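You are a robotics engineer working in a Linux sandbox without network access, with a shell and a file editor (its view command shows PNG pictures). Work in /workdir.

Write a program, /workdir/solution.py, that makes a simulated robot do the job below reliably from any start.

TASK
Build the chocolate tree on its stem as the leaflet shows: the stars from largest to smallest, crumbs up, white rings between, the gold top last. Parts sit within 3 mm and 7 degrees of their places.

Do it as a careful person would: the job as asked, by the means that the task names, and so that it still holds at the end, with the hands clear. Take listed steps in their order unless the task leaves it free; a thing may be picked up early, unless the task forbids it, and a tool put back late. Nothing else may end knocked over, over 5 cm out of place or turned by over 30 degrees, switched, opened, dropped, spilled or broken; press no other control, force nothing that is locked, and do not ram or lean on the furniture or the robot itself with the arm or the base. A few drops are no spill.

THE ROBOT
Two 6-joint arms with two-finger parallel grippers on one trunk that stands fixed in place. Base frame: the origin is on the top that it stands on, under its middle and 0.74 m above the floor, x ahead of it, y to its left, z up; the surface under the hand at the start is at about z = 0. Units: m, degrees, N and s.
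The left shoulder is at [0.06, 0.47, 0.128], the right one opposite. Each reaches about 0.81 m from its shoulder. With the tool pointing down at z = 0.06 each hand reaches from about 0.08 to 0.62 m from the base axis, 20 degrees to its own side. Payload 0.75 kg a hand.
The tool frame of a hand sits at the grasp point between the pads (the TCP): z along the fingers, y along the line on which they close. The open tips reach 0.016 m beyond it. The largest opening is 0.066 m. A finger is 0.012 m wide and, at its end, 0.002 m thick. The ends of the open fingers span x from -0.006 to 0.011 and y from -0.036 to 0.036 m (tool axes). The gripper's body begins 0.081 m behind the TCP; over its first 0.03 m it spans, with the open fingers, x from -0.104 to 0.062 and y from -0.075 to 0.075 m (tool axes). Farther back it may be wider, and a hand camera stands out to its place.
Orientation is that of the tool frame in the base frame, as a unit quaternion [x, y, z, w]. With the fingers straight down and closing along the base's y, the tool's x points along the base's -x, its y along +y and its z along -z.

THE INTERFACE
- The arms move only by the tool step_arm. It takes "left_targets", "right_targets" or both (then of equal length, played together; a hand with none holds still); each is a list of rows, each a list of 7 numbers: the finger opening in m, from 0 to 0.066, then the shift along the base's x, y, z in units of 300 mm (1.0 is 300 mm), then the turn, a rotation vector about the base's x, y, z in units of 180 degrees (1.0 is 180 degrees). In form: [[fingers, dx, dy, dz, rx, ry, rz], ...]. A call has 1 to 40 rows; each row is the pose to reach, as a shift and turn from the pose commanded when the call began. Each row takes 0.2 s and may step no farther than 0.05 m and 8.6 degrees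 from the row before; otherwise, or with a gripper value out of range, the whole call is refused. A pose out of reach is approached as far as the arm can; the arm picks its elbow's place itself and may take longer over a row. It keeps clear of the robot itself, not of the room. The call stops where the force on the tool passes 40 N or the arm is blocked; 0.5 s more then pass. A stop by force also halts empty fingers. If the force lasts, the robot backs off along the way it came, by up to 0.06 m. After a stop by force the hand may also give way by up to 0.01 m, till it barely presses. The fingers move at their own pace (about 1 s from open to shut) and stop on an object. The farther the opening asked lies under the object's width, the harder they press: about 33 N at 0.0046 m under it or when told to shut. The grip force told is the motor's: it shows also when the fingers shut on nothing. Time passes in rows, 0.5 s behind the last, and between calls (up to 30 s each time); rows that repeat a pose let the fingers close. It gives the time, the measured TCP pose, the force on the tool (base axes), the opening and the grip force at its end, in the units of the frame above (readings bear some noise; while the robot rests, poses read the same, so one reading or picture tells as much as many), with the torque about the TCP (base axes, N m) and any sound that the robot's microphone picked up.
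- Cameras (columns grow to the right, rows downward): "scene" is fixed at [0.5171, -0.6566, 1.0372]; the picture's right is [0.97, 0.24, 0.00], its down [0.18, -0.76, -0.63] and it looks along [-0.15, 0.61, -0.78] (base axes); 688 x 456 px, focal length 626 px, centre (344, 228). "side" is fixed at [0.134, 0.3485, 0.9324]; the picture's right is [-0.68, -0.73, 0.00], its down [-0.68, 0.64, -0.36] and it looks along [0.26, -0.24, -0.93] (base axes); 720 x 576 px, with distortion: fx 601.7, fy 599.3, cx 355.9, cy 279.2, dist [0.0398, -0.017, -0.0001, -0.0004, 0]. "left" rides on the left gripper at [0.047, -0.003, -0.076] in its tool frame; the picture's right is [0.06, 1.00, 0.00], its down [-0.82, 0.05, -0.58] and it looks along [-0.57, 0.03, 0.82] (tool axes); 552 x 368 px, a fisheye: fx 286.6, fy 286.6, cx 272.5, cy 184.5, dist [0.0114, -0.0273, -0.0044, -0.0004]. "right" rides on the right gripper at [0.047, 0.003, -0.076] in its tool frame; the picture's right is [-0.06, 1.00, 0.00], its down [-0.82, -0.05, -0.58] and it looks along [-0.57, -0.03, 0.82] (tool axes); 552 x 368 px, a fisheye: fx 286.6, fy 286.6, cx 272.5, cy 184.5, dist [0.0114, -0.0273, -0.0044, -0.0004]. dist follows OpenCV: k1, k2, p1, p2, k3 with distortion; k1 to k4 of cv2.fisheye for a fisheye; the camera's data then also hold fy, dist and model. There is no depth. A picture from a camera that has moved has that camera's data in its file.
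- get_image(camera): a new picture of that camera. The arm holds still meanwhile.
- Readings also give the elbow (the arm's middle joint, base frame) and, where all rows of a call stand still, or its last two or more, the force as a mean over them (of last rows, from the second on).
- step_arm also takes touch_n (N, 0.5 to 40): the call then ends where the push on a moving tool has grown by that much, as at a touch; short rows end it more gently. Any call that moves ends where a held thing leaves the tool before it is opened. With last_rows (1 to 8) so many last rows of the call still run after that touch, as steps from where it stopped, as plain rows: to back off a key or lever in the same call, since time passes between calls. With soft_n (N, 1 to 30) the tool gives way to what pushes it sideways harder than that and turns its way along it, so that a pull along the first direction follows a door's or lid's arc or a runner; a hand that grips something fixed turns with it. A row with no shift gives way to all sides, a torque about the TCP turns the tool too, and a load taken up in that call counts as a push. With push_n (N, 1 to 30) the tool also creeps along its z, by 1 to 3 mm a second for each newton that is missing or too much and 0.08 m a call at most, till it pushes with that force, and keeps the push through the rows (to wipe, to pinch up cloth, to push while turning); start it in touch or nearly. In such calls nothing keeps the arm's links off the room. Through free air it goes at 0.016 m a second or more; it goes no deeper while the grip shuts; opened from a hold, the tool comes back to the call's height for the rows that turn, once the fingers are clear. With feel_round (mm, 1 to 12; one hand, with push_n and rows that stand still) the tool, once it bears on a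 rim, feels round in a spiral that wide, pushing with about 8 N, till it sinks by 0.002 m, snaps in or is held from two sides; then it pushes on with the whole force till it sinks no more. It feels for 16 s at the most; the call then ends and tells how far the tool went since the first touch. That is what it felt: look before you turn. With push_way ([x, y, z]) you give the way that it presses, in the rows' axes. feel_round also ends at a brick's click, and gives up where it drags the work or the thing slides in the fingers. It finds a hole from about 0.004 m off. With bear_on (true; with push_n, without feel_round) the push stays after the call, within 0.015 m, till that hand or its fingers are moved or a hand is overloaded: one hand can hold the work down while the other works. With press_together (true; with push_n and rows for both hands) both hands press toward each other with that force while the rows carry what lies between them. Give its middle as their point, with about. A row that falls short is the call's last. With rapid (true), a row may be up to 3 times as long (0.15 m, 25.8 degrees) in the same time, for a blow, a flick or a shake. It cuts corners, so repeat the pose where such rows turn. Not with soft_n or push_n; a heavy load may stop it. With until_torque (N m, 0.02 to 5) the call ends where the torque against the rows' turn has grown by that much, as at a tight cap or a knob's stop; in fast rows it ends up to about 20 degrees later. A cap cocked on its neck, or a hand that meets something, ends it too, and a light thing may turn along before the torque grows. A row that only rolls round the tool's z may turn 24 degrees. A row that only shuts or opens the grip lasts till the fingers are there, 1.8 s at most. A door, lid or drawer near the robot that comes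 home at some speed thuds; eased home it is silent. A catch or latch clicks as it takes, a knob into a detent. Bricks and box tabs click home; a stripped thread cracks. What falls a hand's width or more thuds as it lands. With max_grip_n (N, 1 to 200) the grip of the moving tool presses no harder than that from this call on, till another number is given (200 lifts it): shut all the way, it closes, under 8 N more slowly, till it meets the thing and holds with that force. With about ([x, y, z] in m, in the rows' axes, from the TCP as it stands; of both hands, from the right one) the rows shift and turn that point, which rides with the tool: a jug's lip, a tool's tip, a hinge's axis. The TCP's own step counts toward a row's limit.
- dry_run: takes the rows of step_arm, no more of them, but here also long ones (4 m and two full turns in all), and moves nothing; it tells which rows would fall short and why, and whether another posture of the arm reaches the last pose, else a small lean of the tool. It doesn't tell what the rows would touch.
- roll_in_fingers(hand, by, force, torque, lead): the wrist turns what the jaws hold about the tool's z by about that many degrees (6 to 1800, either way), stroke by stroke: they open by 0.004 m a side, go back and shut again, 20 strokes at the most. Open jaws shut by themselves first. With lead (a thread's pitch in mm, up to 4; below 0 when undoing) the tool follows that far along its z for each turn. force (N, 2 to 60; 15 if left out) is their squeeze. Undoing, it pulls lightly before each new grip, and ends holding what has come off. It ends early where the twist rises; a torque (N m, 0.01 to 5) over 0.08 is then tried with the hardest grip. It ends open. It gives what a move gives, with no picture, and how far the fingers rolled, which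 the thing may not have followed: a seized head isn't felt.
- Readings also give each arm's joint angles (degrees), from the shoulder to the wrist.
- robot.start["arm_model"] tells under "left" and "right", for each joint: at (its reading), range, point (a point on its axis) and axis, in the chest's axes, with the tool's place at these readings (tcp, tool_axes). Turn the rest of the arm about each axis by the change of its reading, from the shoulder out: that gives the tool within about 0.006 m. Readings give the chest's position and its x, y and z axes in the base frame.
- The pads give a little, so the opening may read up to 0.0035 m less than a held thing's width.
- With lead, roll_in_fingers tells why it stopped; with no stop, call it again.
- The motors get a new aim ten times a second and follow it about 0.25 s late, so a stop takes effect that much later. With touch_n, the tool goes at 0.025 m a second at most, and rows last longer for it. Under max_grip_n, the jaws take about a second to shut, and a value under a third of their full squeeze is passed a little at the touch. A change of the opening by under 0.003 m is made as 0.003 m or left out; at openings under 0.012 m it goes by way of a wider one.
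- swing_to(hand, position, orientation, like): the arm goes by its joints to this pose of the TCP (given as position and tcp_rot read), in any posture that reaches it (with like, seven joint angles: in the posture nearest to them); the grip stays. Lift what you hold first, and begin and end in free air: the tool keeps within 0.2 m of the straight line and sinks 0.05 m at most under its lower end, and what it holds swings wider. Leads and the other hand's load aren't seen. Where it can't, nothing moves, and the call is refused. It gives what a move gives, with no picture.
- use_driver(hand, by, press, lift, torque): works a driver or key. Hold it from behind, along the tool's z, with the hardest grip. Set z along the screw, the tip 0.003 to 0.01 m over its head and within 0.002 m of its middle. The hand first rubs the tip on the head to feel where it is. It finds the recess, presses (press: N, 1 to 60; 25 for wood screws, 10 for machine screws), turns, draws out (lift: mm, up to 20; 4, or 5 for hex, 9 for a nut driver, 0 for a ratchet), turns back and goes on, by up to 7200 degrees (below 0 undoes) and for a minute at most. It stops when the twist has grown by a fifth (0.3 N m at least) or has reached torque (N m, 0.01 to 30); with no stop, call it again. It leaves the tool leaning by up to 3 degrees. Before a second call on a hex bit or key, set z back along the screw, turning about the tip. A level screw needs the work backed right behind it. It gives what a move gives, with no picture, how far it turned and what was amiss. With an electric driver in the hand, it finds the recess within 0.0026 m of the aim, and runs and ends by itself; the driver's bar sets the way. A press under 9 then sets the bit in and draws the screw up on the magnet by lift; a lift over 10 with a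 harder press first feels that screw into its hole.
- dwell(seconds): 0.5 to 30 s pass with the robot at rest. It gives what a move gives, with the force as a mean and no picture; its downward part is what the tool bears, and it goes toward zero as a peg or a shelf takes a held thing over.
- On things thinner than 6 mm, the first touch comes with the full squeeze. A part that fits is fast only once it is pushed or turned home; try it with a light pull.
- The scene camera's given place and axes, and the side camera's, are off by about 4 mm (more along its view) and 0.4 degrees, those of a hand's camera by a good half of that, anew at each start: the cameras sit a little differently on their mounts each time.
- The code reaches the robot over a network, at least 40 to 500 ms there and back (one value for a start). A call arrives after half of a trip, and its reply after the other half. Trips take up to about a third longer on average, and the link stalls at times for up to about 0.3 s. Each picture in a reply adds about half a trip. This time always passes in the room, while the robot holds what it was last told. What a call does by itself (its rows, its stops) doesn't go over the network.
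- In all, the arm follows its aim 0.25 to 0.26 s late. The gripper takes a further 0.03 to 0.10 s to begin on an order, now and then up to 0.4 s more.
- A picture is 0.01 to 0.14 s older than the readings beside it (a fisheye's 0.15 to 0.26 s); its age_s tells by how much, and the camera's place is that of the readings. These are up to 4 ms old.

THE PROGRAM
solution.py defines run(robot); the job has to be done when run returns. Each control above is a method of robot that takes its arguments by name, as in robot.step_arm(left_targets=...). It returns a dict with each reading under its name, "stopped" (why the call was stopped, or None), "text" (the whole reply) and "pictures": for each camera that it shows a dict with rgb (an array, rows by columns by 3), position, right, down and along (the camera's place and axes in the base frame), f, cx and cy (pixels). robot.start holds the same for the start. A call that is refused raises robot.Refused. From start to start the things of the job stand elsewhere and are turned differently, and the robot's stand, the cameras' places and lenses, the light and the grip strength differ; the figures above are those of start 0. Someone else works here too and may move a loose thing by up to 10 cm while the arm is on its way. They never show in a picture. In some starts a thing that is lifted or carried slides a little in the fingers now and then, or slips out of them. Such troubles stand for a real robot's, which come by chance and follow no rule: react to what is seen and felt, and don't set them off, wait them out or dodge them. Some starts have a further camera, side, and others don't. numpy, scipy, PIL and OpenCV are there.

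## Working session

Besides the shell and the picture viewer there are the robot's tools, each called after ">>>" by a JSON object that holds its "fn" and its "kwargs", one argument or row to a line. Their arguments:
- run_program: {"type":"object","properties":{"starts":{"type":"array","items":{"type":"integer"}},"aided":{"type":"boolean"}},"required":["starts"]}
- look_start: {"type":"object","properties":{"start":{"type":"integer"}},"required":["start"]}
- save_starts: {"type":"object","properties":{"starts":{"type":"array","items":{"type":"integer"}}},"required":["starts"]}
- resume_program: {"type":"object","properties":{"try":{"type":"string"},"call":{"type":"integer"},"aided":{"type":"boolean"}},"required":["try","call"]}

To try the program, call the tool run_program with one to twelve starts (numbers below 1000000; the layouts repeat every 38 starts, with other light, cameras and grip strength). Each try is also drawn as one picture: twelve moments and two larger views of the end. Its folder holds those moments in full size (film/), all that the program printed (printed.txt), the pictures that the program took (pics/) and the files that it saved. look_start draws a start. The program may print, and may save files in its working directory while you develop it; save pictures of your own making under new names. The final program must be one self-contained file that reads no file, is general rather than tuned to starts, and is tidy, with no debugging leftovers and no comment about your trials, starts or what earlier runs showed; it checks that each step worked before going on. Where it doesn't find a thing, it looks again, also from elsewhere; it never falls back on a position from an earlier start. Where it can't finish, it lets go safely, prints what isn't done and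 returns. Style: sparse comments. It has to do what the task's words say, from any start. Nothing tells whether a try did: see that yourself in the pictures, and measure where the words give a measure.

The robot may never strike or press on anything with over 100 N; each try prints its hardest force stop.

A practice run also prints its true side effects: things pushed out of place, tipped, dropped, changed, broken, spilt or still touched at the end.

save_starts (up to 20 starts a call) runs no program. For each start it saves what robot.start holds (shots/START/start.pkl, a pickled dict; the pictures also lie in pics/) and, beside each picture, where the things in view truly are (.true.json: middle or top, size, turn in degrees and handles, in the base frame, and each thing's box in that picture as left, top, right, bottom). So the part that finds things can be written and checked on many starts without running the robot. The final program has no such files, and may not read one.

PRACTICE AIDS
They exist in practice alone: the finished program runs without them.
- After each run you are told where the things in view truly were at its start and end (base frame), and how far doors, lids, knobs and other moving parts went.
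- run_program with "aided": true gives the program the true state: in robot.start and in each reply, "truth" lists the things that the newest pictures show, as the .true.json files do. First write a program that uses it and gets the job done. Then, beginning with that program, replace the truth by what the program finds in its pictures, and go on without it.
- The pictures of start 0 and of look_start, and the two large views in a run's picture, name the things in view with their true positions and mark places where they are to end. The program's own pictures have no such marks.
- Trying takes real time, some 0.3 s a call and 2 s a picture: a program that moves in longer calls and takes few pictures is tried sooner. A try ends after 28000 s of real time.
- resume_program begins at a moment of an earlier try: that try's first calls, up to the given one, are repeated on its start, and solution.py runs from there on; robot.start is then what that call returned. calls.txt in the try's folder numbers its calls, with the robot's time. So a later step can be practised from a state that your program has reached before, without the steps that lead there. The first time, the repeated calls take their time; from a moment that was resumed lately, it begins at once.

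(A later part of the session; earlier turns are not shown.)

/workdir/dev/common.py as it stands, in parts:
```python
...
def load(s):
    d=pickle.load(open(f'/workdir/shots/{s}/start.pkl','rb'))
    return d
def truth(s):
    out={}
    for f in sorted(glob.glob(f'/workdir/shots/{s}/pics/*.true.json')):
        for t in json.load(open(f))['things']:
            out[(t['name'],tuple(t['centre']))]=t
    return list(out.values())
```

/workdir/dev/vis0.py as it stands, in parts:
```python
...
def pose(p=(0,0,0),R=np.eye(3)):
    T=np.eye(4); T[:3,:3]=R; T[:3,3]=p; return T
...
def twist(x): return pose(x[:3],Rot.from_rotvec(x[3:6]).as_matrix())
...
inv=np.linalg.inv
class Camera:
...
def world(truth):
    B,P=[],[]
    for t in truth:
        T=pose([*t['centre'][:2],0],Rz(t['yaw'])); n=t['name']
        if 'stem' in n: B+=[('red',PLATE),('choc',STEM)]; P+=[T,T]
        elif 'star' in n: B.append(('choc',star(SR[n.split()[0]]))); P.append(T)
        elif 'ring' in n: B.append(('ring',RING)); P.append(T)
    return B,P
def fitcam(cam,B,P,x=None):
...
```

```bash
cd /workdir; ls; ls dev runs; cat dev/base.py; cat dev/vis0.py; cat dev/an4.py
```

```text
dev
pics
runs
shots
solution.py
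start0
dev:
an1.py
an2.pkl
an2.py
an3.py
an4.py
an5.py
base.py
common.py
leaf.py
sheet.py
sheet_hand.jpg
sheet_scene_0.jpg
sheet_scene_1.jpg
sheet_scene_2.jpg
sheet_scene_3.jpg
sheet_side_0.jpg
sheet_side_1.jpg
sheet_side_2.jpg
sheet_side_3.jpg
v.jpg
v.png
v0.jpg
vis0.py

runs:
002_start1
004_start0
005_start0
006_start0
007_start15
007_start3
007_start37
import numpy as np, cv2, pickle
from scipy.spatial.transform import Rotation as Rot
DOWN=np.diag([-1.,1,-1])
def Rz(a): return Rot.from_euler('z',a,degrees=True).as_matrix()
def Ry(a): return Rot.from_euler('y',a,degrees=True).as_matrix()
def tool(yaw,tilt): return Rz(yaw)@Ry(-tilt)@DOWN
class Rig:
    def __init__(s,robot):
        s.r=robot; s.last=robot.start; s.grip={'left':.066,'right':.066}; s.log=[]
    def pose(s,h):
        return np.array(s.last[h+'_position']), Rot.from_quat(s.last[h+'_tcp_rot']).as_matrix()
    def shift(s,h,d,rv=np.zeros(3),step=.03,turn=7,hold=0,**kw):
        d=np.array(d,float); rv=np.array(rv,float)
        n=int(max(1,np.ceil(np.linalg.norm(d)/step),np.ceil(np.degrees(np.linalg.norm(rv))/turn)))
        rows=[[s.grip[h],*(d*k/n/.3),*(rv*k/n/np.pi)] for k in range(1,n+1)]
        rows+=[rows[-1]]*hold
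        s.last=s.r.step_arm(**{h+'_targets':[[float(x) for x in r] for r in rows]},**kw)
        if s.last['stopped']: print('STOP',s.last['stopped'])
        return s.last
    def go(s,h,p,R,it=2,**kw):
        for i in range(it):
            p0,R0=s.pose(h)
            s.shift(h,np.array(p)-p0,Rot.from_matrix(R@R0.T).as_rotvec(),**kw)
            p0,R0=s.pose(h)
            print(h,'err',np.round((p0-p)*1000,1),np.round(np.degrees(Rot.from_matrix(R0@R.T).as_rotvec()),1),s.last[h+'_force'],s.last['time_s'])
    def snap(s,cam,tag=''):
        s.last_img=r=s.r.get_image(camera=cam)
        s.log.append((tag,cam,r))
        return r['pictures'][cam]
    def save(s):
        pickle.dump(s.log,open('log.pkl','wb'))
import numpy as np, cv2
from scipy.spatial.transform import Rotation as Rot
from scipy.ndimage import map_coordinates, gaussian_filter1d
def pose(p=(0,0,0),R=np.eye(3)):
    T=np.eye(4); T[:3,:3]=R; T[:3,3]=p; return T
def Rz(a): return Rot.from_euler('z',a,degrees=True).as_matrix()
def twist(x): return pose(x[:3],Rot.from_rotvec(x[3:6]).as_matrix())
def app(T,P): return P@T[:3,:3].T+T[:3,3]
inv=np.linalg.inv
class Camera:
    def __init__(s,pic):
        s.rgb=pic['rgb'].astype(np.float32)
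        s.T=pose(pic['position'],Rot.from_matrix(np.column_stack([pic['right'],pic['down'],pic['along']])).as_matrix())
        s.f=np.array([pic['f'],pic.get('fy',pic['f'])]); s.c=np.array([pic['cx'],pic['cy']])
        s.k=np.array(pic.get('dist',np.zeros(5))); s.fish=pic.get('model')=='fisheye'
        s.h,s.w=s.rgb.shape[:2]
    def project(s,P):
        k=s.k
        if s.fish:
            r=np.hypot(P[...,0],P[...,1])+1e-12; t=np.arctan2(r,P[...,2]); q=t*t
            xy=P[...,:2]*(t*(1+q*(k[0]+q*(k[1]+q*(k[2]+q*k[3]))))/r)[...,None]
        else:
            xy=P[...,:2]/P[...,2:]; x,y=xy[...,0],xy[...,1]; q=x*x+y*y
            g=1+q*(k[0]+q*(k[1]+q*k[4]))
            xy=np.stack([x*g+2*k[2]*x*y+k[3]*(q+2*x*x),y*g+k[2]*(q+2*y*y)+2*k[3]*x*y],-1)
        return xy*s.f+s.c
def lathe(prof,n=48):
    a=np.arange(n)*2*np.pi/n
    return np.vstack([np.column_stack([r*np.cos(a),r*np.sin(a),np.full(n,z)]) for r,z in prof])
def prism(xy,z0,z1): return np.array([[x,y,z] for z in (z0,z1) for x,y in xy])
def star(R,w=.008,tip=.009,h=.010):
    bar=prism([(R,0),(R-tip,w),(tip-R,w),(-R,0),(tip-R,-w),(R-tip,-w)],0,h)
    return [bar@Rz(a).T for a in (0,60,120)]
def hull(T,V):
    P=app(T,V); c=P.mean(0); c/=np.linalg.norm(c)
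    u=np.cross([0,1.,0],c); u/=np.linalg.norm(u); v=np.cross(c,u)
    q=np.column_stack([P@u,P@v])/(P@c)[:,None]
    return cv2.convexHull(q.astype(np.float32),returnPoints=False)[:,0]
def samples(cam,T,V,step=3.):
    H=V[hull(T,V)]; H=np.vstack([H,H[:1]]); px=cam.project(app(T,H))
    L=np.r_[0,np.cumsum(np.linalg.norm(np.diff(px,axis=0),axis=1))]
    n=max(8,int(L[-1]/step)); t=np.interp((np.arange(n)+.5)*L[-1]/n,L,np.arange(len(L))); i=t.astype(int)
    X=H[i]+(H[i+1]-H[i])*(t-i)[:,None]
    p=cam.project(app(T,X)); d=cam.project(app(T,X+(H[i+1]-H[i])*1e-3))-p
    d/=np.linalg.norm(d,axis=1)[:,None]
    return X,p,np.column_stack([d[:,1],-d[:,0]])
def inside(cam,T,V,p):
    _,q,_=samples(cam,T,V,1.5)
    m=np.zeros((cam.h,cam.w),np.uint8); cv2.fillPoly(m,[np.round(q*16).astype(np.int32)],1,shift=4); return m
def fingermask(cam):
    m=np.zeros((cam.h,cam.w),np.uint8)
    cv2.fillPoly(m,[np.int32([[0,160],[182,112],[195,150],[125,368],[0,368]]),np.int32([[552,165],[355,115],[350,160],[400,368],[552,368]])],1)
    yy,xx=np.mgrid[:cam.h,:cam.w]; m[np.hypot(xx-cam.c[0],yy-cam.c[1])>275]=1
    return m
W={'red':np.array([.5,-1,-.3]),'choc':np.array([-.5,-.5,-.3]),'ring':np.array([1,.6,-1.6]),'gold':np.array([.6,.2,-1.2])}
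def search(cam,p,n,w,reach):
    t=np.arange(-reach-2,reach+2.01,.5); q=p[:,None]+n[:,None]*t[None,:,None]
    tg=np.column_stack([-n[:,1],n[:,0]])[:,None]
    img=cam.rgb@w.astype(np.float32)
    prof=sum(cv2.remap(img,(q+k*tg).astype(np.float32),None,cv2.INTER_LINEAR,borderMode=cv2.BORDER_REPLICATE) for k in (-1,0,1))/3
    g=-gaussian_filter1d(prof,1.4,axis=1,order=1)[:,3:-3]*2; t=t[3:-3]
    j=1+np.argmax((g*np.exp(-.5*(t/reach)**2*.5))[:,1:-1],1); r=np.arange(len(p))
    a,b,c=g[r,j-1],g[r,j],g[r,j+1]
    return t[j]+.5*np.clip(.5*(a-c)/np.minimum(a-2*b+c,-1e-6),-1,1),b
def collect(cam,bodies,poses,reach,block):
    masks=[[inside(cam,T,V,None) for V in pieces] for (kind,pieces),T in zip(bodies,poses)]
    out=[]
    total=sum(m.astype(np.int16) for ms in masks for m in ms)
    for b,((kind,pieces),T) in enumerate(zip(bodies,poses)):
        for k,V in enumerate(pieces):
            X,p,n=samples(cam,T,V)
            ok=(p[:,0]>4)&(p[:,1]>4)&(p[:,0]<cam.w-5)&(p[:,1]<cam.h-5); X,p,n=X[ok],p[ok],n[ok]
            if not len(p): continue
            o=np.round(p+2*n).astype(int); i=np.round(p).astype(int)
            oth=total-masks[b][k]
            ok=(oth[o[:,1],o[:,0]]==0)&(block[i[:,1],i[:,0]]==0)
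            X,p,n=X[ok],p[ok],n[ok]
            if not len(p): continue
            d,s=search(cam,p,n,W[kind],reach)
            out.append((b,X,p+n*d[:,None],n,s))
    return out
def solve(cam,obs,place,x,prior=None,c=1.):
    def res(x):
        P=place(x)
        return np.concatenate([((cam.project(app(P[b],X))-q)*n).sum(1) for b,X,q,n,s in obs])
    w0=np.concatenate([np.clip(s/12,0,1) for *_,s in obs])
    for it in range(4):
        r=res(x); J=np.column_stack([(res(x+1e-6*e)-r)/1e-6 for e in np.eye(len(x))])
        w=w0/(1+(r/c)**2)
        A=J.T@(J*w[:,None]); g=J.T@(w*r)
        if prior is not None: A=A+np.diag(1/prior**2); g=g+x/prior**2
        x=x-np.linalg.solve(A,g)
    return x,res(x)
def draw(cam,bodies,poses,scale=2):
    im=cv2.resize(cam.rgb[:,:,::-1].astype(np.uint8),None,fx=scale,fy=scale,interpolation=cv2.INTER_CUBIC)
    for (kind,pieces),T in zip(bodies,poses):
        for V in pieces:
            for q in samples(cam,T,V,2)[1]:
                cv2.circle(im,tuple(np.round(((q+.5)*scale-.5)*16).astype(int)),8,(0,255,0),-1,cv2.LINE_AA,4)
    return im
PLATE=[prism([(.065,.065),(-.065,.065),(-.065,-.065),(.065,-.065)],.001,.010)]
STEM=[lathe([(.034,.01),(.034,.0155),(.025,.029)]),lathe([(.005,.03),(.005,.14),(.002,.146)],24)]
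RING=[lathe([(.014,0),(.014,.012)])]
SR={'largest':.058,'large':.05,'medium':.042,'small':.034,'smallest':.027}
def world(truth):
    B,P=[],[]
    for t in truth:
        T=pose([*t['centre'][:2],0],Rz(t['yaw'])); n=t['name']
        if 'stem' in n: B+=[('red',PLATE),('choc',STEM)]; P+=[T,T]
        elif 'star' in n: B.append(('choc',star(SR[n.split()[0]]))); P.append(T)
        elif 'ring' in n: B.append(('ring',RING)); P.append(T)
    return B,P
def fitcam(cam,B,P,x=None):
    x=np.zeros(6) if x is None else x
    place=lambda x:[inv(cam.T@twist(x))@T for T in P]
    block=fingermask(cam)
    for reach in (24,16,10,6,4,3,3):
        ps=place(x); vis=[i for i,T in enumerate(ps) if T[2,3]>.45*np.linalg.norm(T[:3,3])]
        obs=collect(cam,[B[i] for i in vis],[ps[i] for i in vis],reach,block)
        obs=[(vis[b],*r) for b,*r in obs]
        x,r=solve(cam,obs,place,x,np.array([.02]*3+[.1]*3),max(.7,reach/4))
    return x,r,vis,place(x)
from vis0 import *; from common import *
np.set_printoptions(suppress=True,linewidth=200,precision=2)
log=pickle.load(open('/workdir/runs/006_start0/log.pkl','rb'))
M=load(0)['arm_model']['left']; use=[0,1,3,4,5,6]
def jac(q,p):
    T=np.eye(4); cols=[]
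    for j in use:
        a=T[:3,:3]@M['axis'][j]; o=app(T,np.array(M['point'][j]))+[0,0,.128]
        cols.append(np.r_[np.cross(a,p-o),a])
        R=Rot.from_rotvec(np.array(M['axis'][j])*np.radians(q[j]-M['at'][j])).as_matrix()
        T=T@pose(M['point'][j]-R@M['point'][j],R)
    return np.array(cols).T, app(T,np.array(M['tcp']))+[0,0,.128]
prev=None; D=[]
for tag,h,r in log:
    if tag[:1]!=('seq',): continue
    p=np.array(r['left_position']); R=Rot.from_quat(r['left_tcp_rot']); J,pp=jac(r['left_joint angles'],p)
    tau=J.T@np.r_[r['left_force'],r['left_torque']]
    if prev:
        dq=np.degrees(np.linalg.solve(J,np.r_[p-prev[0],(R*prev[1].inv()).as_rotvec()])); dc=np.degrees(np.linalg.solve(J,np.r_[np.array(tag[1])/1000,0,0,0]))
        print(tag[1],dc,dq,tau); D.append((dc-dq,tau-prev[2]))
    prev=(p,R,tau)
D=np.array(D); C=np.cumsum(D,0); C-=C.mean(0)
print((C[:,0]*C[:,1]).sum(0)/(C[:,0]**2).sum(0), pp-p)
log=pickle.load(open('/workdir/runs/005_start0/log.pkl','rb'))
for tag,h,r in log:
    if tag=='move' and h=='left':
        p=np.array(r['left_position']);J,pp=jac(r['left_joint angles'],p); print(J.T@np.r_[r['left_force'],r['left_torque']],(pp-p)*1000,r['left_joint angles'])
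```

```bash
cd /workdir; cat solution.py | sed -n '/def run/,$p'; cat dev/an2.py; cat dev/common.py; cat dev/sheet.py
```

```text
def run(robot):
    g=Rig(robot); t0=time.time()
    S=np.array([t['centre'] for t in robot.start['truth'] if 'stem' in t['name']][0])*[1,1,0]
    def view(h,pt,yaw,tilt,dist):
        R=tool(yaw,tilt); al=R@[-.57,0,.82]
        g.go(h,np.array(pt)-al*dist-R@[.047,0,-.076],R,it=1)
        g.log.append(('move',h,g.last)); g.snap(h,'')
    g.go('right',[.25,-.33,.25],tool(40,0),it=1)
    for h,sg in (('left',-1),('right',1)):
        for yaw,tilt,d,off in [(50,0,.3,[0,0,.06]),(0,0,.26,[0,0,.06]),(90,0,.26,[0,0,.06]),(50,-25,.3,[0,0,.06]),(50,-10,.4,[0,-.12*sg,.06]),(50,0,.3,[-.05,-.15*sg,0]),(50,15,.24,[0,0,.08]),(80,15,.26,[0,0,.03]),(80,15,.24,[0,0,-.01]),(50,15,.24,[0,0,-.01]),(50,15,.27,[0,0,.03]),(50,15,.27,[0,0,.08])]:
            view(h,S+off,yaw*sg,tilt,d)
        g.go(h,[.25,-.33*sg,.25],tool(40*sg,0),it=1)
    print('real',time.time()-t0, time.process_time())
    g.save()
from vis0 import *; from common import *; from sheet import sheet
import vis0
np.set_printoptions(suppress=True,linewidth=200)
log=pickle.load(open('/workdir/runs/005_start0/log.pkl','rb'))
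names='w tip h ph pz0 pz dr0 dz0 dr1 dz1 sr sz tr rr rh bias biasred biasring'.split()
s0=np.array([8,9.5,10,65,0,8,34,14,24,30,4.5,141.5,1.9,14,12,0,0,0.])
TR=[t for t in truth(0) if any(k in t['name'] for k in('stem','star','ring'))]
def model(s):
    d=dict(zip(names,s/1000)); B=[]; O=[]
    for o,t in enumerate(TR):
        n=t['name']
        if 'stem' in n:
            a=d['ph']
            B+=[('red',[prism([(a,a),(-a,a),(-a,-a),(a,-a)],d['pz0'],d['pz'])]),('choc',[lathe([(d['dr0'],d['pz']),(d['dr0'],d['dz0']),(d['dr1'],d['dz1'])]),lathe([(d['sr'],d['dz1']),(d['sr'],d['sz']),(d['tr'],.146)],24)])]; O+=[o,o]
        elif 'star' in n: B.append(('choc',star(SR[n.split()[0]],d['w'],d['tip'],d['h']))); O.append(o)
        else: B.append(('ring',[lathe([(d['rr'],0),(d['rr'],d['rh'])])])); O.append(o)
    return B,O
def poses(y,O): return [pose([TR[o]['centre'][0]+y[o,0],TR[o]['centre'][1]+y[o,1],0],Rz(TR[o]['yaw']+np.degrees(y[o,2]))) for o in O]
cams=[Camera(log[2*k+1][2]['pictures']['left']) for k in range(28)]
B,O=model(s0); y=np.zeros((len(TR),3)); s=s0.copy()
xs=[fitcam(c,B,poses(y,O))[0] for c in cams]
def obs_for(cam,x,B,P,reach):
    ps=[inv(cam.T@twist(x))@T for T in P]; block=fingermask(cam); out=[]
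    vis=[i for i,T in enumerate(ps) if T[2,3]>.62*np.linalg.norm(T[:3,3])]
    masks={(b,k):inside(cam,ps[b],V,None) for b in vis for k,V in enumerate(B[b][1])}
    for (b,k),m in masks.items():
        V=B[b][1][k]; T=ps[b]; hi=hull(T,V); hi=np.r_[hi,hi[0]]; H=V[hi]; px=cam.project(app(T,H))
        L=np.r_[0,np.cumsum(np.linalg.norm(np.diff(px,axis=0),axis=1))]; n=max(8,int(L[-1]/3))
        t=np.interp((np.arange(n)+.5)*L[-1]/n,L,np.arange(len(L))); i=t.astype(int)
        X,p,nn=samples(cam,T,V)
        ok=(p[:,0]>4)&(p[:,1]>4)&(p[:,0]<cam.w-5)&(p[:,1]<cam.h-5)
        o=np.clip(np.round(p+2*nn).astype(int),0,[cam.w-1,cam.h-1])
        oth=sum(mm for (bb,kk),mm in masks.items() if (bb,kk)!=(b,k) and not(B[b][0]=='choc' and B[bb][0]=='red'))+block
        ok&=oth[o[:,1],o[:,0]]==0
        if not ok.any(): continue
        d,st=search(cam,p[ok],nn[ok],W[B[b][0]] if not(B[b][0]=='choc' and 'stem' in TR[O[b]]['name']) else np.array([-1.,0,0]),reach)
        out.append((b,k,hi[i][ok],hi[i+1][ok],(t-i)[ok,None],p[ok]+nn[ok]*d[:,None],nn[ok],st))
    return out
def res(cam,ob,x,y,s):
    B,O=model(s); P=poses(y,O); C=inv(cam.T@twist(x))
    bi={'choc':s[-3],'red':s[-2],'ring':s[-1]}
    return np.concatenate([((cam.project(app(C@P[b],B[b][1][k][i]*(1-f)+B[b][1][k][j]*f))-q)*n).sum(1)+bi[B[b][0]] for b,k,i,j,f,q,n,st in ob])
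for it,reach in enumerate((5,4,3,3,3)):
    B,O=model(s); P=poses(y,O); ny=y.size; ns=len(s); N=ny+ns+6*len(cams)
    A=np.zeros((N,N)); g=np.zeros(N); rr=[]
    for ci,cam in enumerate(cams):
        ob=obs_for(cam,xs[ci],B,P,reach); f=lambda v:res(cam,ob,v[ny+ns:],v[:ny].reshape(-1,3),v[ny:ny+ns])
        v=np.r_[y.ravel(),s,xs[ci]]; r=f(v); J=np.column_stack([(f(v+1e-6*e)-r)/1e-6 for e in np.eye(len(v))])
        w=np.concatenate([np.clip(o[-1]/12,0,1) for o in ob])/(1+(r/.6)**2)
        ix=np.r_[np.arange(ny+ns),ny+ns+6*ci+np.arange(6)]
        A[np.ix_(ix,ix)]+=J.T@(J*w[:,None]); g[ix]+=J.T@(w*r); rr.append(np.median(abs(r)))
    pr=np.r_[np.tile([.0003,.0003,.005],len(TR)),np.full(ns,2.),np.tile([.01]*3+[.05]*3,len(cams))]
    cur=np.r_[y.ravel(),s-s0,np.ravel(xs)]
    d=-np.linalg.solve(A+np.diag(1/pr**2),g+cur/pr**2)
    y=y+d[:ny].reshape(-1,3); s=s+d[ny:ny+ns]; xs=np.array(xs)+d[ny+ns:].reshape(-1,6)
    print(np.round(np.mean(rr),3),dict(zip(names,np.round(s,2).tolist())))
B,O=model(s); P=poses(y,O)
print(np.round(y*[1000,1000,57.3],2))
pickle.dump((xs,y,s),open('an2.pkl','wb'))
for k,(cam,x) in enumerate(zip(cams,xs)):
    mv=log[2*k][2];h='left'
    Tt=pose(mv[h+'_position'],Rot.from_quat(mv[h+'_tcp_rot']).as_matrix())
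    X=inv(Tt)@cam.T; Ct=cam.T@twist(x); Ttrue=Ct@inv(X)
    print(k,'%.2f'%rr[k],'tcp d',np.round((Ttrue-Tt)[:3,3]*1e3,1),'rot base',np.round(np.degrees(Rot.from_matrix((Ct@inv(cam.T))[:3,:3]).as_rotvec()),1),mv[h+'_joint angles'],mv['left_force'])
print(X)
sheet([draw(cams[i],B[:2],[inv(cams[i].T@twist(xs[i]))@T for T in P[:2]]) for i in (13,16,18,20)],'v.jpg',2)
import pickle, json, glob, numpy as np, cv2
def load(s):
    d=pickle.load(open(f'/workdir/shots/{s}/start.pkl','rb'))
    return d
def truth(s):
    out={}
    for f in sorted(glob.glob(f'/workdir/shots/{s}/pics/*.true.json')):
        for t in json.load(open(f))['things']:
            out[(t['name'],tuple(t['centre']))]=t
    return list(out.values())
import cv2,glob,numpy as np,sys
def sheet(ims,out,cols=4,scale=1):
    ims=[cv2.resize(i,None,fx=scale,fy=scale,interpolation=cv2.INTER_CUBIC if scale>1 else cv2.INTER_AREA) for i in ims]
    h=max(i.shape[0] for i in ims); w=max(i.shape[1] for i in ims)
    ims=[cv2.copyMakeBorder(i,0,h-i.shape[0],0,w-i.shape[1],0) for i in ims]
    while len(ims)%cols: ims.append(ims[0]*0)
    cv2.imwrite(out,np.vstack([np.hstack(ims[i:i+cols]) for i in range(0,len(ims),cols)]),[1,90])
if __name__=='__main__':
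    d=sys.argv[1]; a,b=int(sys.argv[2]),int(sys.argv[3])
    fs=[f for f in sorted(glob.glob(d+'/pics/*.png')) if not f.split('/')[-1].startswith('000')][a:b]
    ims=[]
    for k,f in enumerate(fs):
        im=cv2.imread(f); cv2.putText(im,f'{a+k} '+f.split('/')[-1][:-4],(5,360),0,.6,(0,255,255),2); ims.append(im)
    sheet(ims,'/workdir/dev/v.jpg',int(sys.argv[4]) if len(sys.argv)>4 else 4,float(sys.argv[5]) if len(sys.argv)>5 else 1)
```

```bash
cd /workdir/dev; cat > an6.py <<'E'
from vis0 import *; from common import *; from sheet import sheet
np.set_printoptions(suppress=True,linewidth=200,precision=2)
out={}
for s in (3,15,37):
    log=pickle.load(open(f'/workdir/runs/007_start{s}/log.pkl','rb'))
    TR=truth(s); B,P=world(TR); ims=[]
    for k in range(24):
        mv=log[2*k][2]; h=log[2*k][1]; cam=Camera(log[2*k+1][2]['pictures'][h])
        best=None
        starts=[np.zeros(6)]+([prev] if k%12 else [])
        for x0 in starts:
            try:
                x,r,vis,ps=fitcam(cam,B,P,x0)
                if np.median(abs(r))>.35: x,r,vis,ps=fitcam(cam,B,P,x)
            except Exception as e: print(e); continue
            if best is None or np.mean(abs(r)<.7)>np.mean(abs(best[1])<.7): best=(x,r,vis,ps)
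        x,r,vis,ps=best; prev=x
        Tt=pose(mv[h+'_position'],Rot.from_quat(mv[h+'_tcp_rot']).as_matrix())
        X=inv(Tt)@cam.T; Ct=cam.T@twist(x); Ttrue=Ct@inv(X)
        print(s,h[0],k,'%.2f %.2f'%(np.median(abs(r)),np.mean(abs(r)<.7)),'tcp d',np.round((Ttrue-Tt)[:3,3]*1e3,1),'rot',np.round(np.degrees(Rot.from_matrix((Ct@inv(cam.T))[:3,:3]).as_rotvec()),1),mv[h+'_joint angles'])
        out[s,k]=(h,mv[h+'_joint angles'],Tt,cam.T,Ct,np.mean(abs(r)<.7))
pickle.dump(out,open('an6.pkl','wb'))
E
time python3 an6.py
```

```text
3 l 0 0.44 0.73 tcp d [16.2  8.3  0.4] rot [ 3.1 -4.5 -2.1] [78.5, 9.1, 0.0, 78.6, 0.5, 92.8, 28.8]
3 l 1 0.44 0.71 tcp d [ 3.   7.5 -0.6] rot [ 2.9 -6.  -3.3] [83.4, 27.2, 0.0, 56.5, -0.8, 96.5, 82.7]
3 l 2 0.42 0.68 tcp d [9.9 6.3 1.5] rot [ 3.9 -3.6 -3.3] [67.5, 13.8, 0.0, 78.6, 1.1, 89.3, -22.0]
3 l 3 0.43 0.72 tcp d [8.  7.8 1.5] rot [ 3.9 -2.8 -2. ] [70.2, 36.3, 0.0, 33.7, 4.0, 124.4, 7.2]
3 l 4 0.40 0.83 tcp d [13.   3.1 -0.8] rot [ 3.3 -3.6 -1.9] [72.1, -5.4, 0.0, 74.7, 4.4, 120.6, 24.2]
3 l 5 0.44 0.78 tcp d [16.4  7.   1.7] rot [ 2.9 -4.4 -4.6] [83.7, -21.1, 0.0, 122.3, 0.1, 79.2, 33.5]
3 l 6 0.44 0.70 tcp d [ 8.  12.9  0.9] rot [ 3.2 -4.7 -4.3] [82.4, 1.5, 0.0, 100.8, -8.8, 65.7, 34.7]
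3 l 7 0.46 0.66 tcp d [ 8.4  8.6 -2. ] rot [ 4.  -3.9 -5.3] [67.0, -0.9, 0.0, 110.7, 5.0, 55.9, -14.6]
3 l 8 0.46 0.65 tcp d [6.1 9.4 0.8] rot [ 3.9 -3.5 -5.8] [67.8, 3.5, 0.0, 114.3, 4.5, 46.7, -15.1]
3 l 9 0.51 0.68 tcp d [9.7 6.8 0.3] rot [ 3.  -4.7 -6.2] [82.4, 7.5, 0.0, 111.6, -11.0, 49.4, 38.6]
3 l 10 0.45 0.74 tcp d [11.4  5.3 -2.9] rot [ 2.7 -5.  -4.8] [84.1, 1.1, 0.0, 108.0, -9.9, 60.0, 38.0]
3 l 11 0.45 0.67 tcp d [11.   5.6 -3.3] rot [ 2.8 -5.2 -4.1] [84.1, -2.3, 0.0, 101.0, -9.0, 68.9, 36.6]
3 r 12 0.41 0.79 tcp d [-5.7  9.6  1. ] rot [ 1.9 -1.9  0.6] [77.4, 0.7, 0.0, 89.2, -0.2, 90.5, 27.4]
3 r 13 0.41 0.77 tcp d [-9.7 10.4 -1.9] rot [ 1.8 -2.9  1.2] [82.9, 19.7, 0.0, 69.3, -0.6, 91.6, 82.5]
3 r 14 0.44 0.70 tcp d [-5.6 10.6  0.4] rot [ 1.5 -2.2  0.4] [65.2, 6.4, 0.0, 88.4, 1.0, 86.6, -24.4]
3 r 15 0.36 0.85 tcp d [-5.4 12.3 -4.4] rot [ 1.7 -1.9  0.3] [68.7, 30.6, 0.0, 42.7, 5.4, 125.6, 12.4]
3 r 16 0.33 0.84 tcp d [-5.7 16.3 -2.4] rot [ 1.8 -2.   0.4] [70.1, -12.4, 0.0, 82.2, 4.1, 119.2, 21.7]
3 r 17 0.38 0.81 tcp d [-5.9 12.3  4.8] rot [ 1.9 -1.5  0.7] [82.7, -28.6, 0.0, 127.7, -0.2, 81.3, 32.3]
3 r 18 0.47 0.68 tcp d [-10.6   7.4   2.5] rot [ 1.7 -1.5  1.4] [81.5, -6.1, 0.0, 109.8, -8.7, 64.0, 34.5]
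3 r 19 0.48 0.69 tcp d [-5.9  8.1  2.6] rot [ 1.6 -2.5  0.7] [64.3, -7.2, 0.0, 117.3, 5.3, 55.7, -18.1]
3 r 20 0.40 0.68 tcp d [-5.8  6.5  7.4] rot [ 1.5 -2.2  1.1] [65.0, -1.9, 0.0, 121.6, 5.9, 45.1, -18.4]
3 r 21 0.47 0.74 tcp d [-7.7  9.   0.8] rot [ 2.2 -1.6  2.2] [81.5, 1.1, 0.0, 120.1, -10.9, 47.0, 37.5]
3 r 22 0.44 0.74 tcp d [-9.2 11.7 -0.2] rot [ 2.1 -1.7  1.7] [83.1, -5.5, 0.0, 115.4, -9.6, 59.5, 37.4]
3 r 23 0.45 0.73 tcp d [-9.5 11.2 -2.9] rot [ 1.9 -1.8  1.4] [83.2, -9.0, 0.0, 108.1, -8.7, 68.2, 35.5]
15 l 0 0.44 0.65 tcp d [ 2.9 10.6  9.5] rot [ 0.3  2.7 -3.9] [64.9, -1.1, 0.0, 91.0, 0.7, 90.7, 15.0]
15 l 1 0.36 0.76 tcp d [-3.9 12.6  8.4] rot [ 1.1  2.1 -4.8] [73.7, 14.5, 0.0, 76.5, -1.0, 89.1, 73.6]
15 l 2 0.43 0.71 tcp d [2.8 8.6 8.5] rot [-0.3  2.9 -3.6] [54.2, 7.3, 0.0, 87.4, 0.7, 86.7, -35.9]
15 l 3 0.30 0.89 tcp d [ 2.4 10.3 12.1] rot [-0.5  3.8 -5. ] [60.2, 29.6, 0.0, 44.6, 1.8, 125.4, 2.8]
15 l 4 0.29 0.87 tcp d [1.5 8.6 9.1] rot [-0.7  3.4 -5.2] [53.8, -11.7, 0.0, 80.9, 1.2, 120.8, 4.0]
15 l 5 0.32 0.82 tcp d [-0.2  8.3  9.5] rot [ 0.3  3.  -4.1] [60.2, -31.4, 0.0, 129.6, -0.1, 82.0, 10.0]
15 l 6 0.42 0.66 tcp d [-0.8 15.8  4.3] rot [ 1.5  1.7 -3.7] [67.7, -8.6, 0.0, 112.3, -5.1, 62.8, 19.7]
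15 l 7 0.43 0.72 tcp d [2.5 9.1 6.9] rot [-0.   1.4 -3.5] [50.6, -7.3, 0.0, 116.8, 9.4, 57.0, -33.7]
15 l 8 0.40 0.71 tcp d [3.6 9.6 8.7] rot [-0.1  1.6 -3.7] [51.3, -0.4, 0.0, 120.5, 10.1, 47.4, -34.6]
15 l 9 0.45 0.67 tcp d [ 3.5 12.   3.3] rot [ 1.4  1.4 -3.3] [67.7, -0.2, 0.0, 122.0, -6.6, 44.7, 21.8]
15 l 10 0.39 0.72 tcp d [ 2.6 11.6  1.9] rot [ 1.5  1.6 -3.4] [69.1, -10.0, 0.0, 120.0, -6.4, 57.0, 21.9]
15 l 11 0.45 0.65 tcp d [ 0.9 12.8  1.4] rot [ 1.5  1.6 -3.8] [69.3, -12.9, 0.0, 112.2, -5.1, 66.6, 20.8]
15 r 12 0.45 0.76 tcp d [ 2.7 -9.7 -4.1] rot [-2.   0.4  1.3] [71.2, 18.6, 0.0, 65.5, -0.3, 96.1, 20.8]
15 r 13 0.41 0.72 tcp d [  4.3 -10.7  -5. ] rot [-2.5 -0.5  2.4] [76.8, 49.6, 0.0, 16.7, -0.9, 114.4, 76.1]
15 r 14 0.40 0.72 tcp d [ 1.2 -3.7 -1.6] rot [-2.2  1.  -0.1] [61.9, 27.6, 0.0, 58.5, 0.8, 96.1, -27.5]
15 r 15 0.40 0.75 tcp d [  0.  -11.9  -5.7] rot [-3.9  2.2  1.5] [64.0, 46.1, 0.0, 19.1, 0.6, 123.0, -11.7]
15 r 16 0.33 0.82 tcp d [ 6.1  0.5 -7.6] rot [-1.7  1.   2.1] [64.0, 6.9, 0.0, 59.3, 3.2, 124.6, 15.2]
15 r 17 0.36 0.80 tcp d [ 5.4 -5.6  3.2] rot [-2.6  0.7  1.2] [70.8, -11.5, 0.0, 113.2, 0.2, 78.7, 21.4]
15 r 18 0.36 0.74 tcp d [  4.  -13.6  -5.6] rot [-2.5  0.3  1. ] [74.0, 9.6, 0.0, 90.5, -6.8, 66.5, 25.9]
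15 r 19 0.40 0.74 tcp d [ 0.1 -3.1 -2.4] rot [-2.3  0.5  0.3] [60.0, 9.4, 0.0, 97.1, 6.6, 59.1, -22.6]
15 r 20 0.33 0.67 tcp d [ 2.7 -7.7  1.9] rot [-2.1  0.9  1.5] [60.6, 14.6, 0.0, 98.9, 6.8, 52.2, -22.9]
15 r 21 0.56 0.60 tcp d [10.7 -8.8 -6. ] rot [-2.3  0.1  2.3] [73.9, 15.8, 0.0, 99.6, -8.1, 52.1, 28.0]
15 r 22 0.42 0.73 tcp d [  7.8  -6.8 -10.4] rot [-2.3 -0.1  1.1] [74.5, 9.2, 0.0, 97.9, -7.5, 60.6, 27.3]
15 r 23 0.35 0.75 tcp d [ 5.4 -7.6 -7. ] rot [-2.3 -0.3  1.1] [75.1, 6.9, 0.0, 89.3, -6.6, 70.6, 26.4]
37 l 0 0.52 0.66 tcp d [ 9.2 10.9  4.1] rot [ 3.6 -0.1  0.8] [70.6, 1.1, 0.0, 88.6, 0.6, 91.2, 21.0]
37 l 1 0.59 0.62 tcp d [ 7.3 11.7  3.7] rot [ 3.4 -1.2  0.6] [78.3, 16.9, 0.0, 72.9, -1.3, 90.2, 77.5]
37 l 2 0.57 0.59 tcp d [ 7.3 10.4  5.2] rot [3.8 0.6 0.6] [59.5, 8.0, 0.0, 86.8, 0.8, 86.9, -30.1]
37 l 3 0.44 0.74 tcp d [9.2 8.5 7.2] rot [3.9 0.1 1. ] [64.2, 30.3, 0.0, 43.1, 3.1, 123.6, 5.8]
37 l 4 0.40 0.81 tcp d [8.2 8.6 7.3] rot [3.7 0.3 1. ] [61.4, -11.3, 0.0, 80.6, 2.7, 122.4, 12.1]
37 l 5 0.40 0.75 tcp d [10.2 12.7  5.6] rot [3.7 0.2 0.4] [70.8, -30.0, 0.0, 128.8, -0.1, 81.5, 21.1]
37 l 6 0.49 0.68 tcp d [ 8.6 13.1  1.2] rot [ 3.4 -0.2  0.7] [74.2, -7.0, 0.0, 110.7, -6.9, 62.9, 26.5]
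37 l 7 0.48 0.68 tcp d [ 5.3 11.8  1.9] rot [3.7 1.1 0. ] [57.1, -7.4, 0.0, 116.7, 7.5, 56.5, -26.1]
37 l 8 0.54 0.62 tcp d [ 4.  11.6  2.1] rot [3.4 1.1 0. ] [57.3, -0.3, 0.0, 120.7, 8.6, 45.9, -27.7]
37 l 9 0.51 0.62 tcp d [ 8.6 13.5 -1.9] rot [ 3.1 -1.1  0.3] [74.3, 0.7, 0.0, 120.0, -8.7, 46.5, 29.2]
37 l 10 0.57 0.62 tcp d [ 9.2 13.5 -2. ] rot [ 3.  -1.   0.4] [75.4, -7.2, 0.0, 117.4, -7.6, 57.3, 28.8]
37 l 11 0.46 0.71 tcp d [ 9.6 12.   0.7] rot [ 3.4 -0.3  0.9] [76.1, -10.8, 0.0, 110.2, -7.3, 67.0, 28.4]
37 r 12 0.56 0.65 tcp d [-8.5 12.2  5.6] rot [ 3.4 -1.1 -2.5] [74.4, 12.7, 0.0, 73.5, -0.4, 94.2, 23.8]
37 r 13 0.43 0.73 tcp d [-13.8  14.2   4.4] rot [ 3.3 -1.8 -2.9] [79.3, 34.8, 0.0, 44.6, -0.8, 101.3, 79.5]
37 r 14 0.54 0.64 tcp d [-4.9 12.3  5.7] rot [ 2.8 -1.8 -2.9] [63.6, 19.9, 0.0, 69.8, 0.9, 92.4, -25.9]
37 r 15 0.49 0.67 tcp d [-5.6 12.7  2.8] rot [ 2.8 -1.8 -2.8] [66.9, 41.0, 0.0, 26.7, 1.8, 125.6, -1.6]
37 r 16 0.40 0.80 tcp d [-7.  14.8  5.9] rot [ 2.8 -1.8 -3. ] [66.5, 0.2, 0.0, 68.3, 3.0, 120.9, 17.6]
37 r 17 0.43 0.75 tcp d [-9.8 12.2  6.9] rot [ 3.2 -1.  -2.5] [75.6, -17.1, 0.0, 118.5, 0.0, 79.2, 25.5]
37 r 18 0.53 0.62 tcp d [-10.8  10.9   8.1] rot [ 3.8 -0.3 -1.9] [76.7, 5.0, 0.0, 96.7, -7.1, 65.5, 29.0]
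37 r 19 0.48 0.69 tcp d [-5.2  9.8  8.5] rot [ 2.8 -1.3 -2.7] [62.8, 3.9, 0.0, 104.4, 6.1, 57.7, -19.8]
37 r 20 0.55 0.63 tcp d [-5.6  9.2  8.6] rot [ 2.9 -1.2 -2.5] [63.1, 8.4, 0.0, 107.9, 6.3, 48.3, -20.4]
37 r 21 0.47 0.67 tcp d [-11.9  10.8   7.1] rot [ 4.  -0.2 -1.7] [77.1, 11.1, 0.0, 106.4, -9.2, 50.0, 31.9]
37 r 22 0.55 0.62 tcp d [-11.1  11.2   7.4] rot [ 3.9 -0.4 -1.7] [78.2, 4.8, 0.0, 103.7, -8.4, 60.0, 31.8]
37 r 23 0.53 0.62 tcp d [-11.   11.7   8.2] rot [ 3.8 -0.4 -1.9] [78.3, 1.6, 0.0, 96.2, -7.4, 68.9, 30.1]
real	0m44.080s
user	0m43.555s
sys	0m0.616s
```

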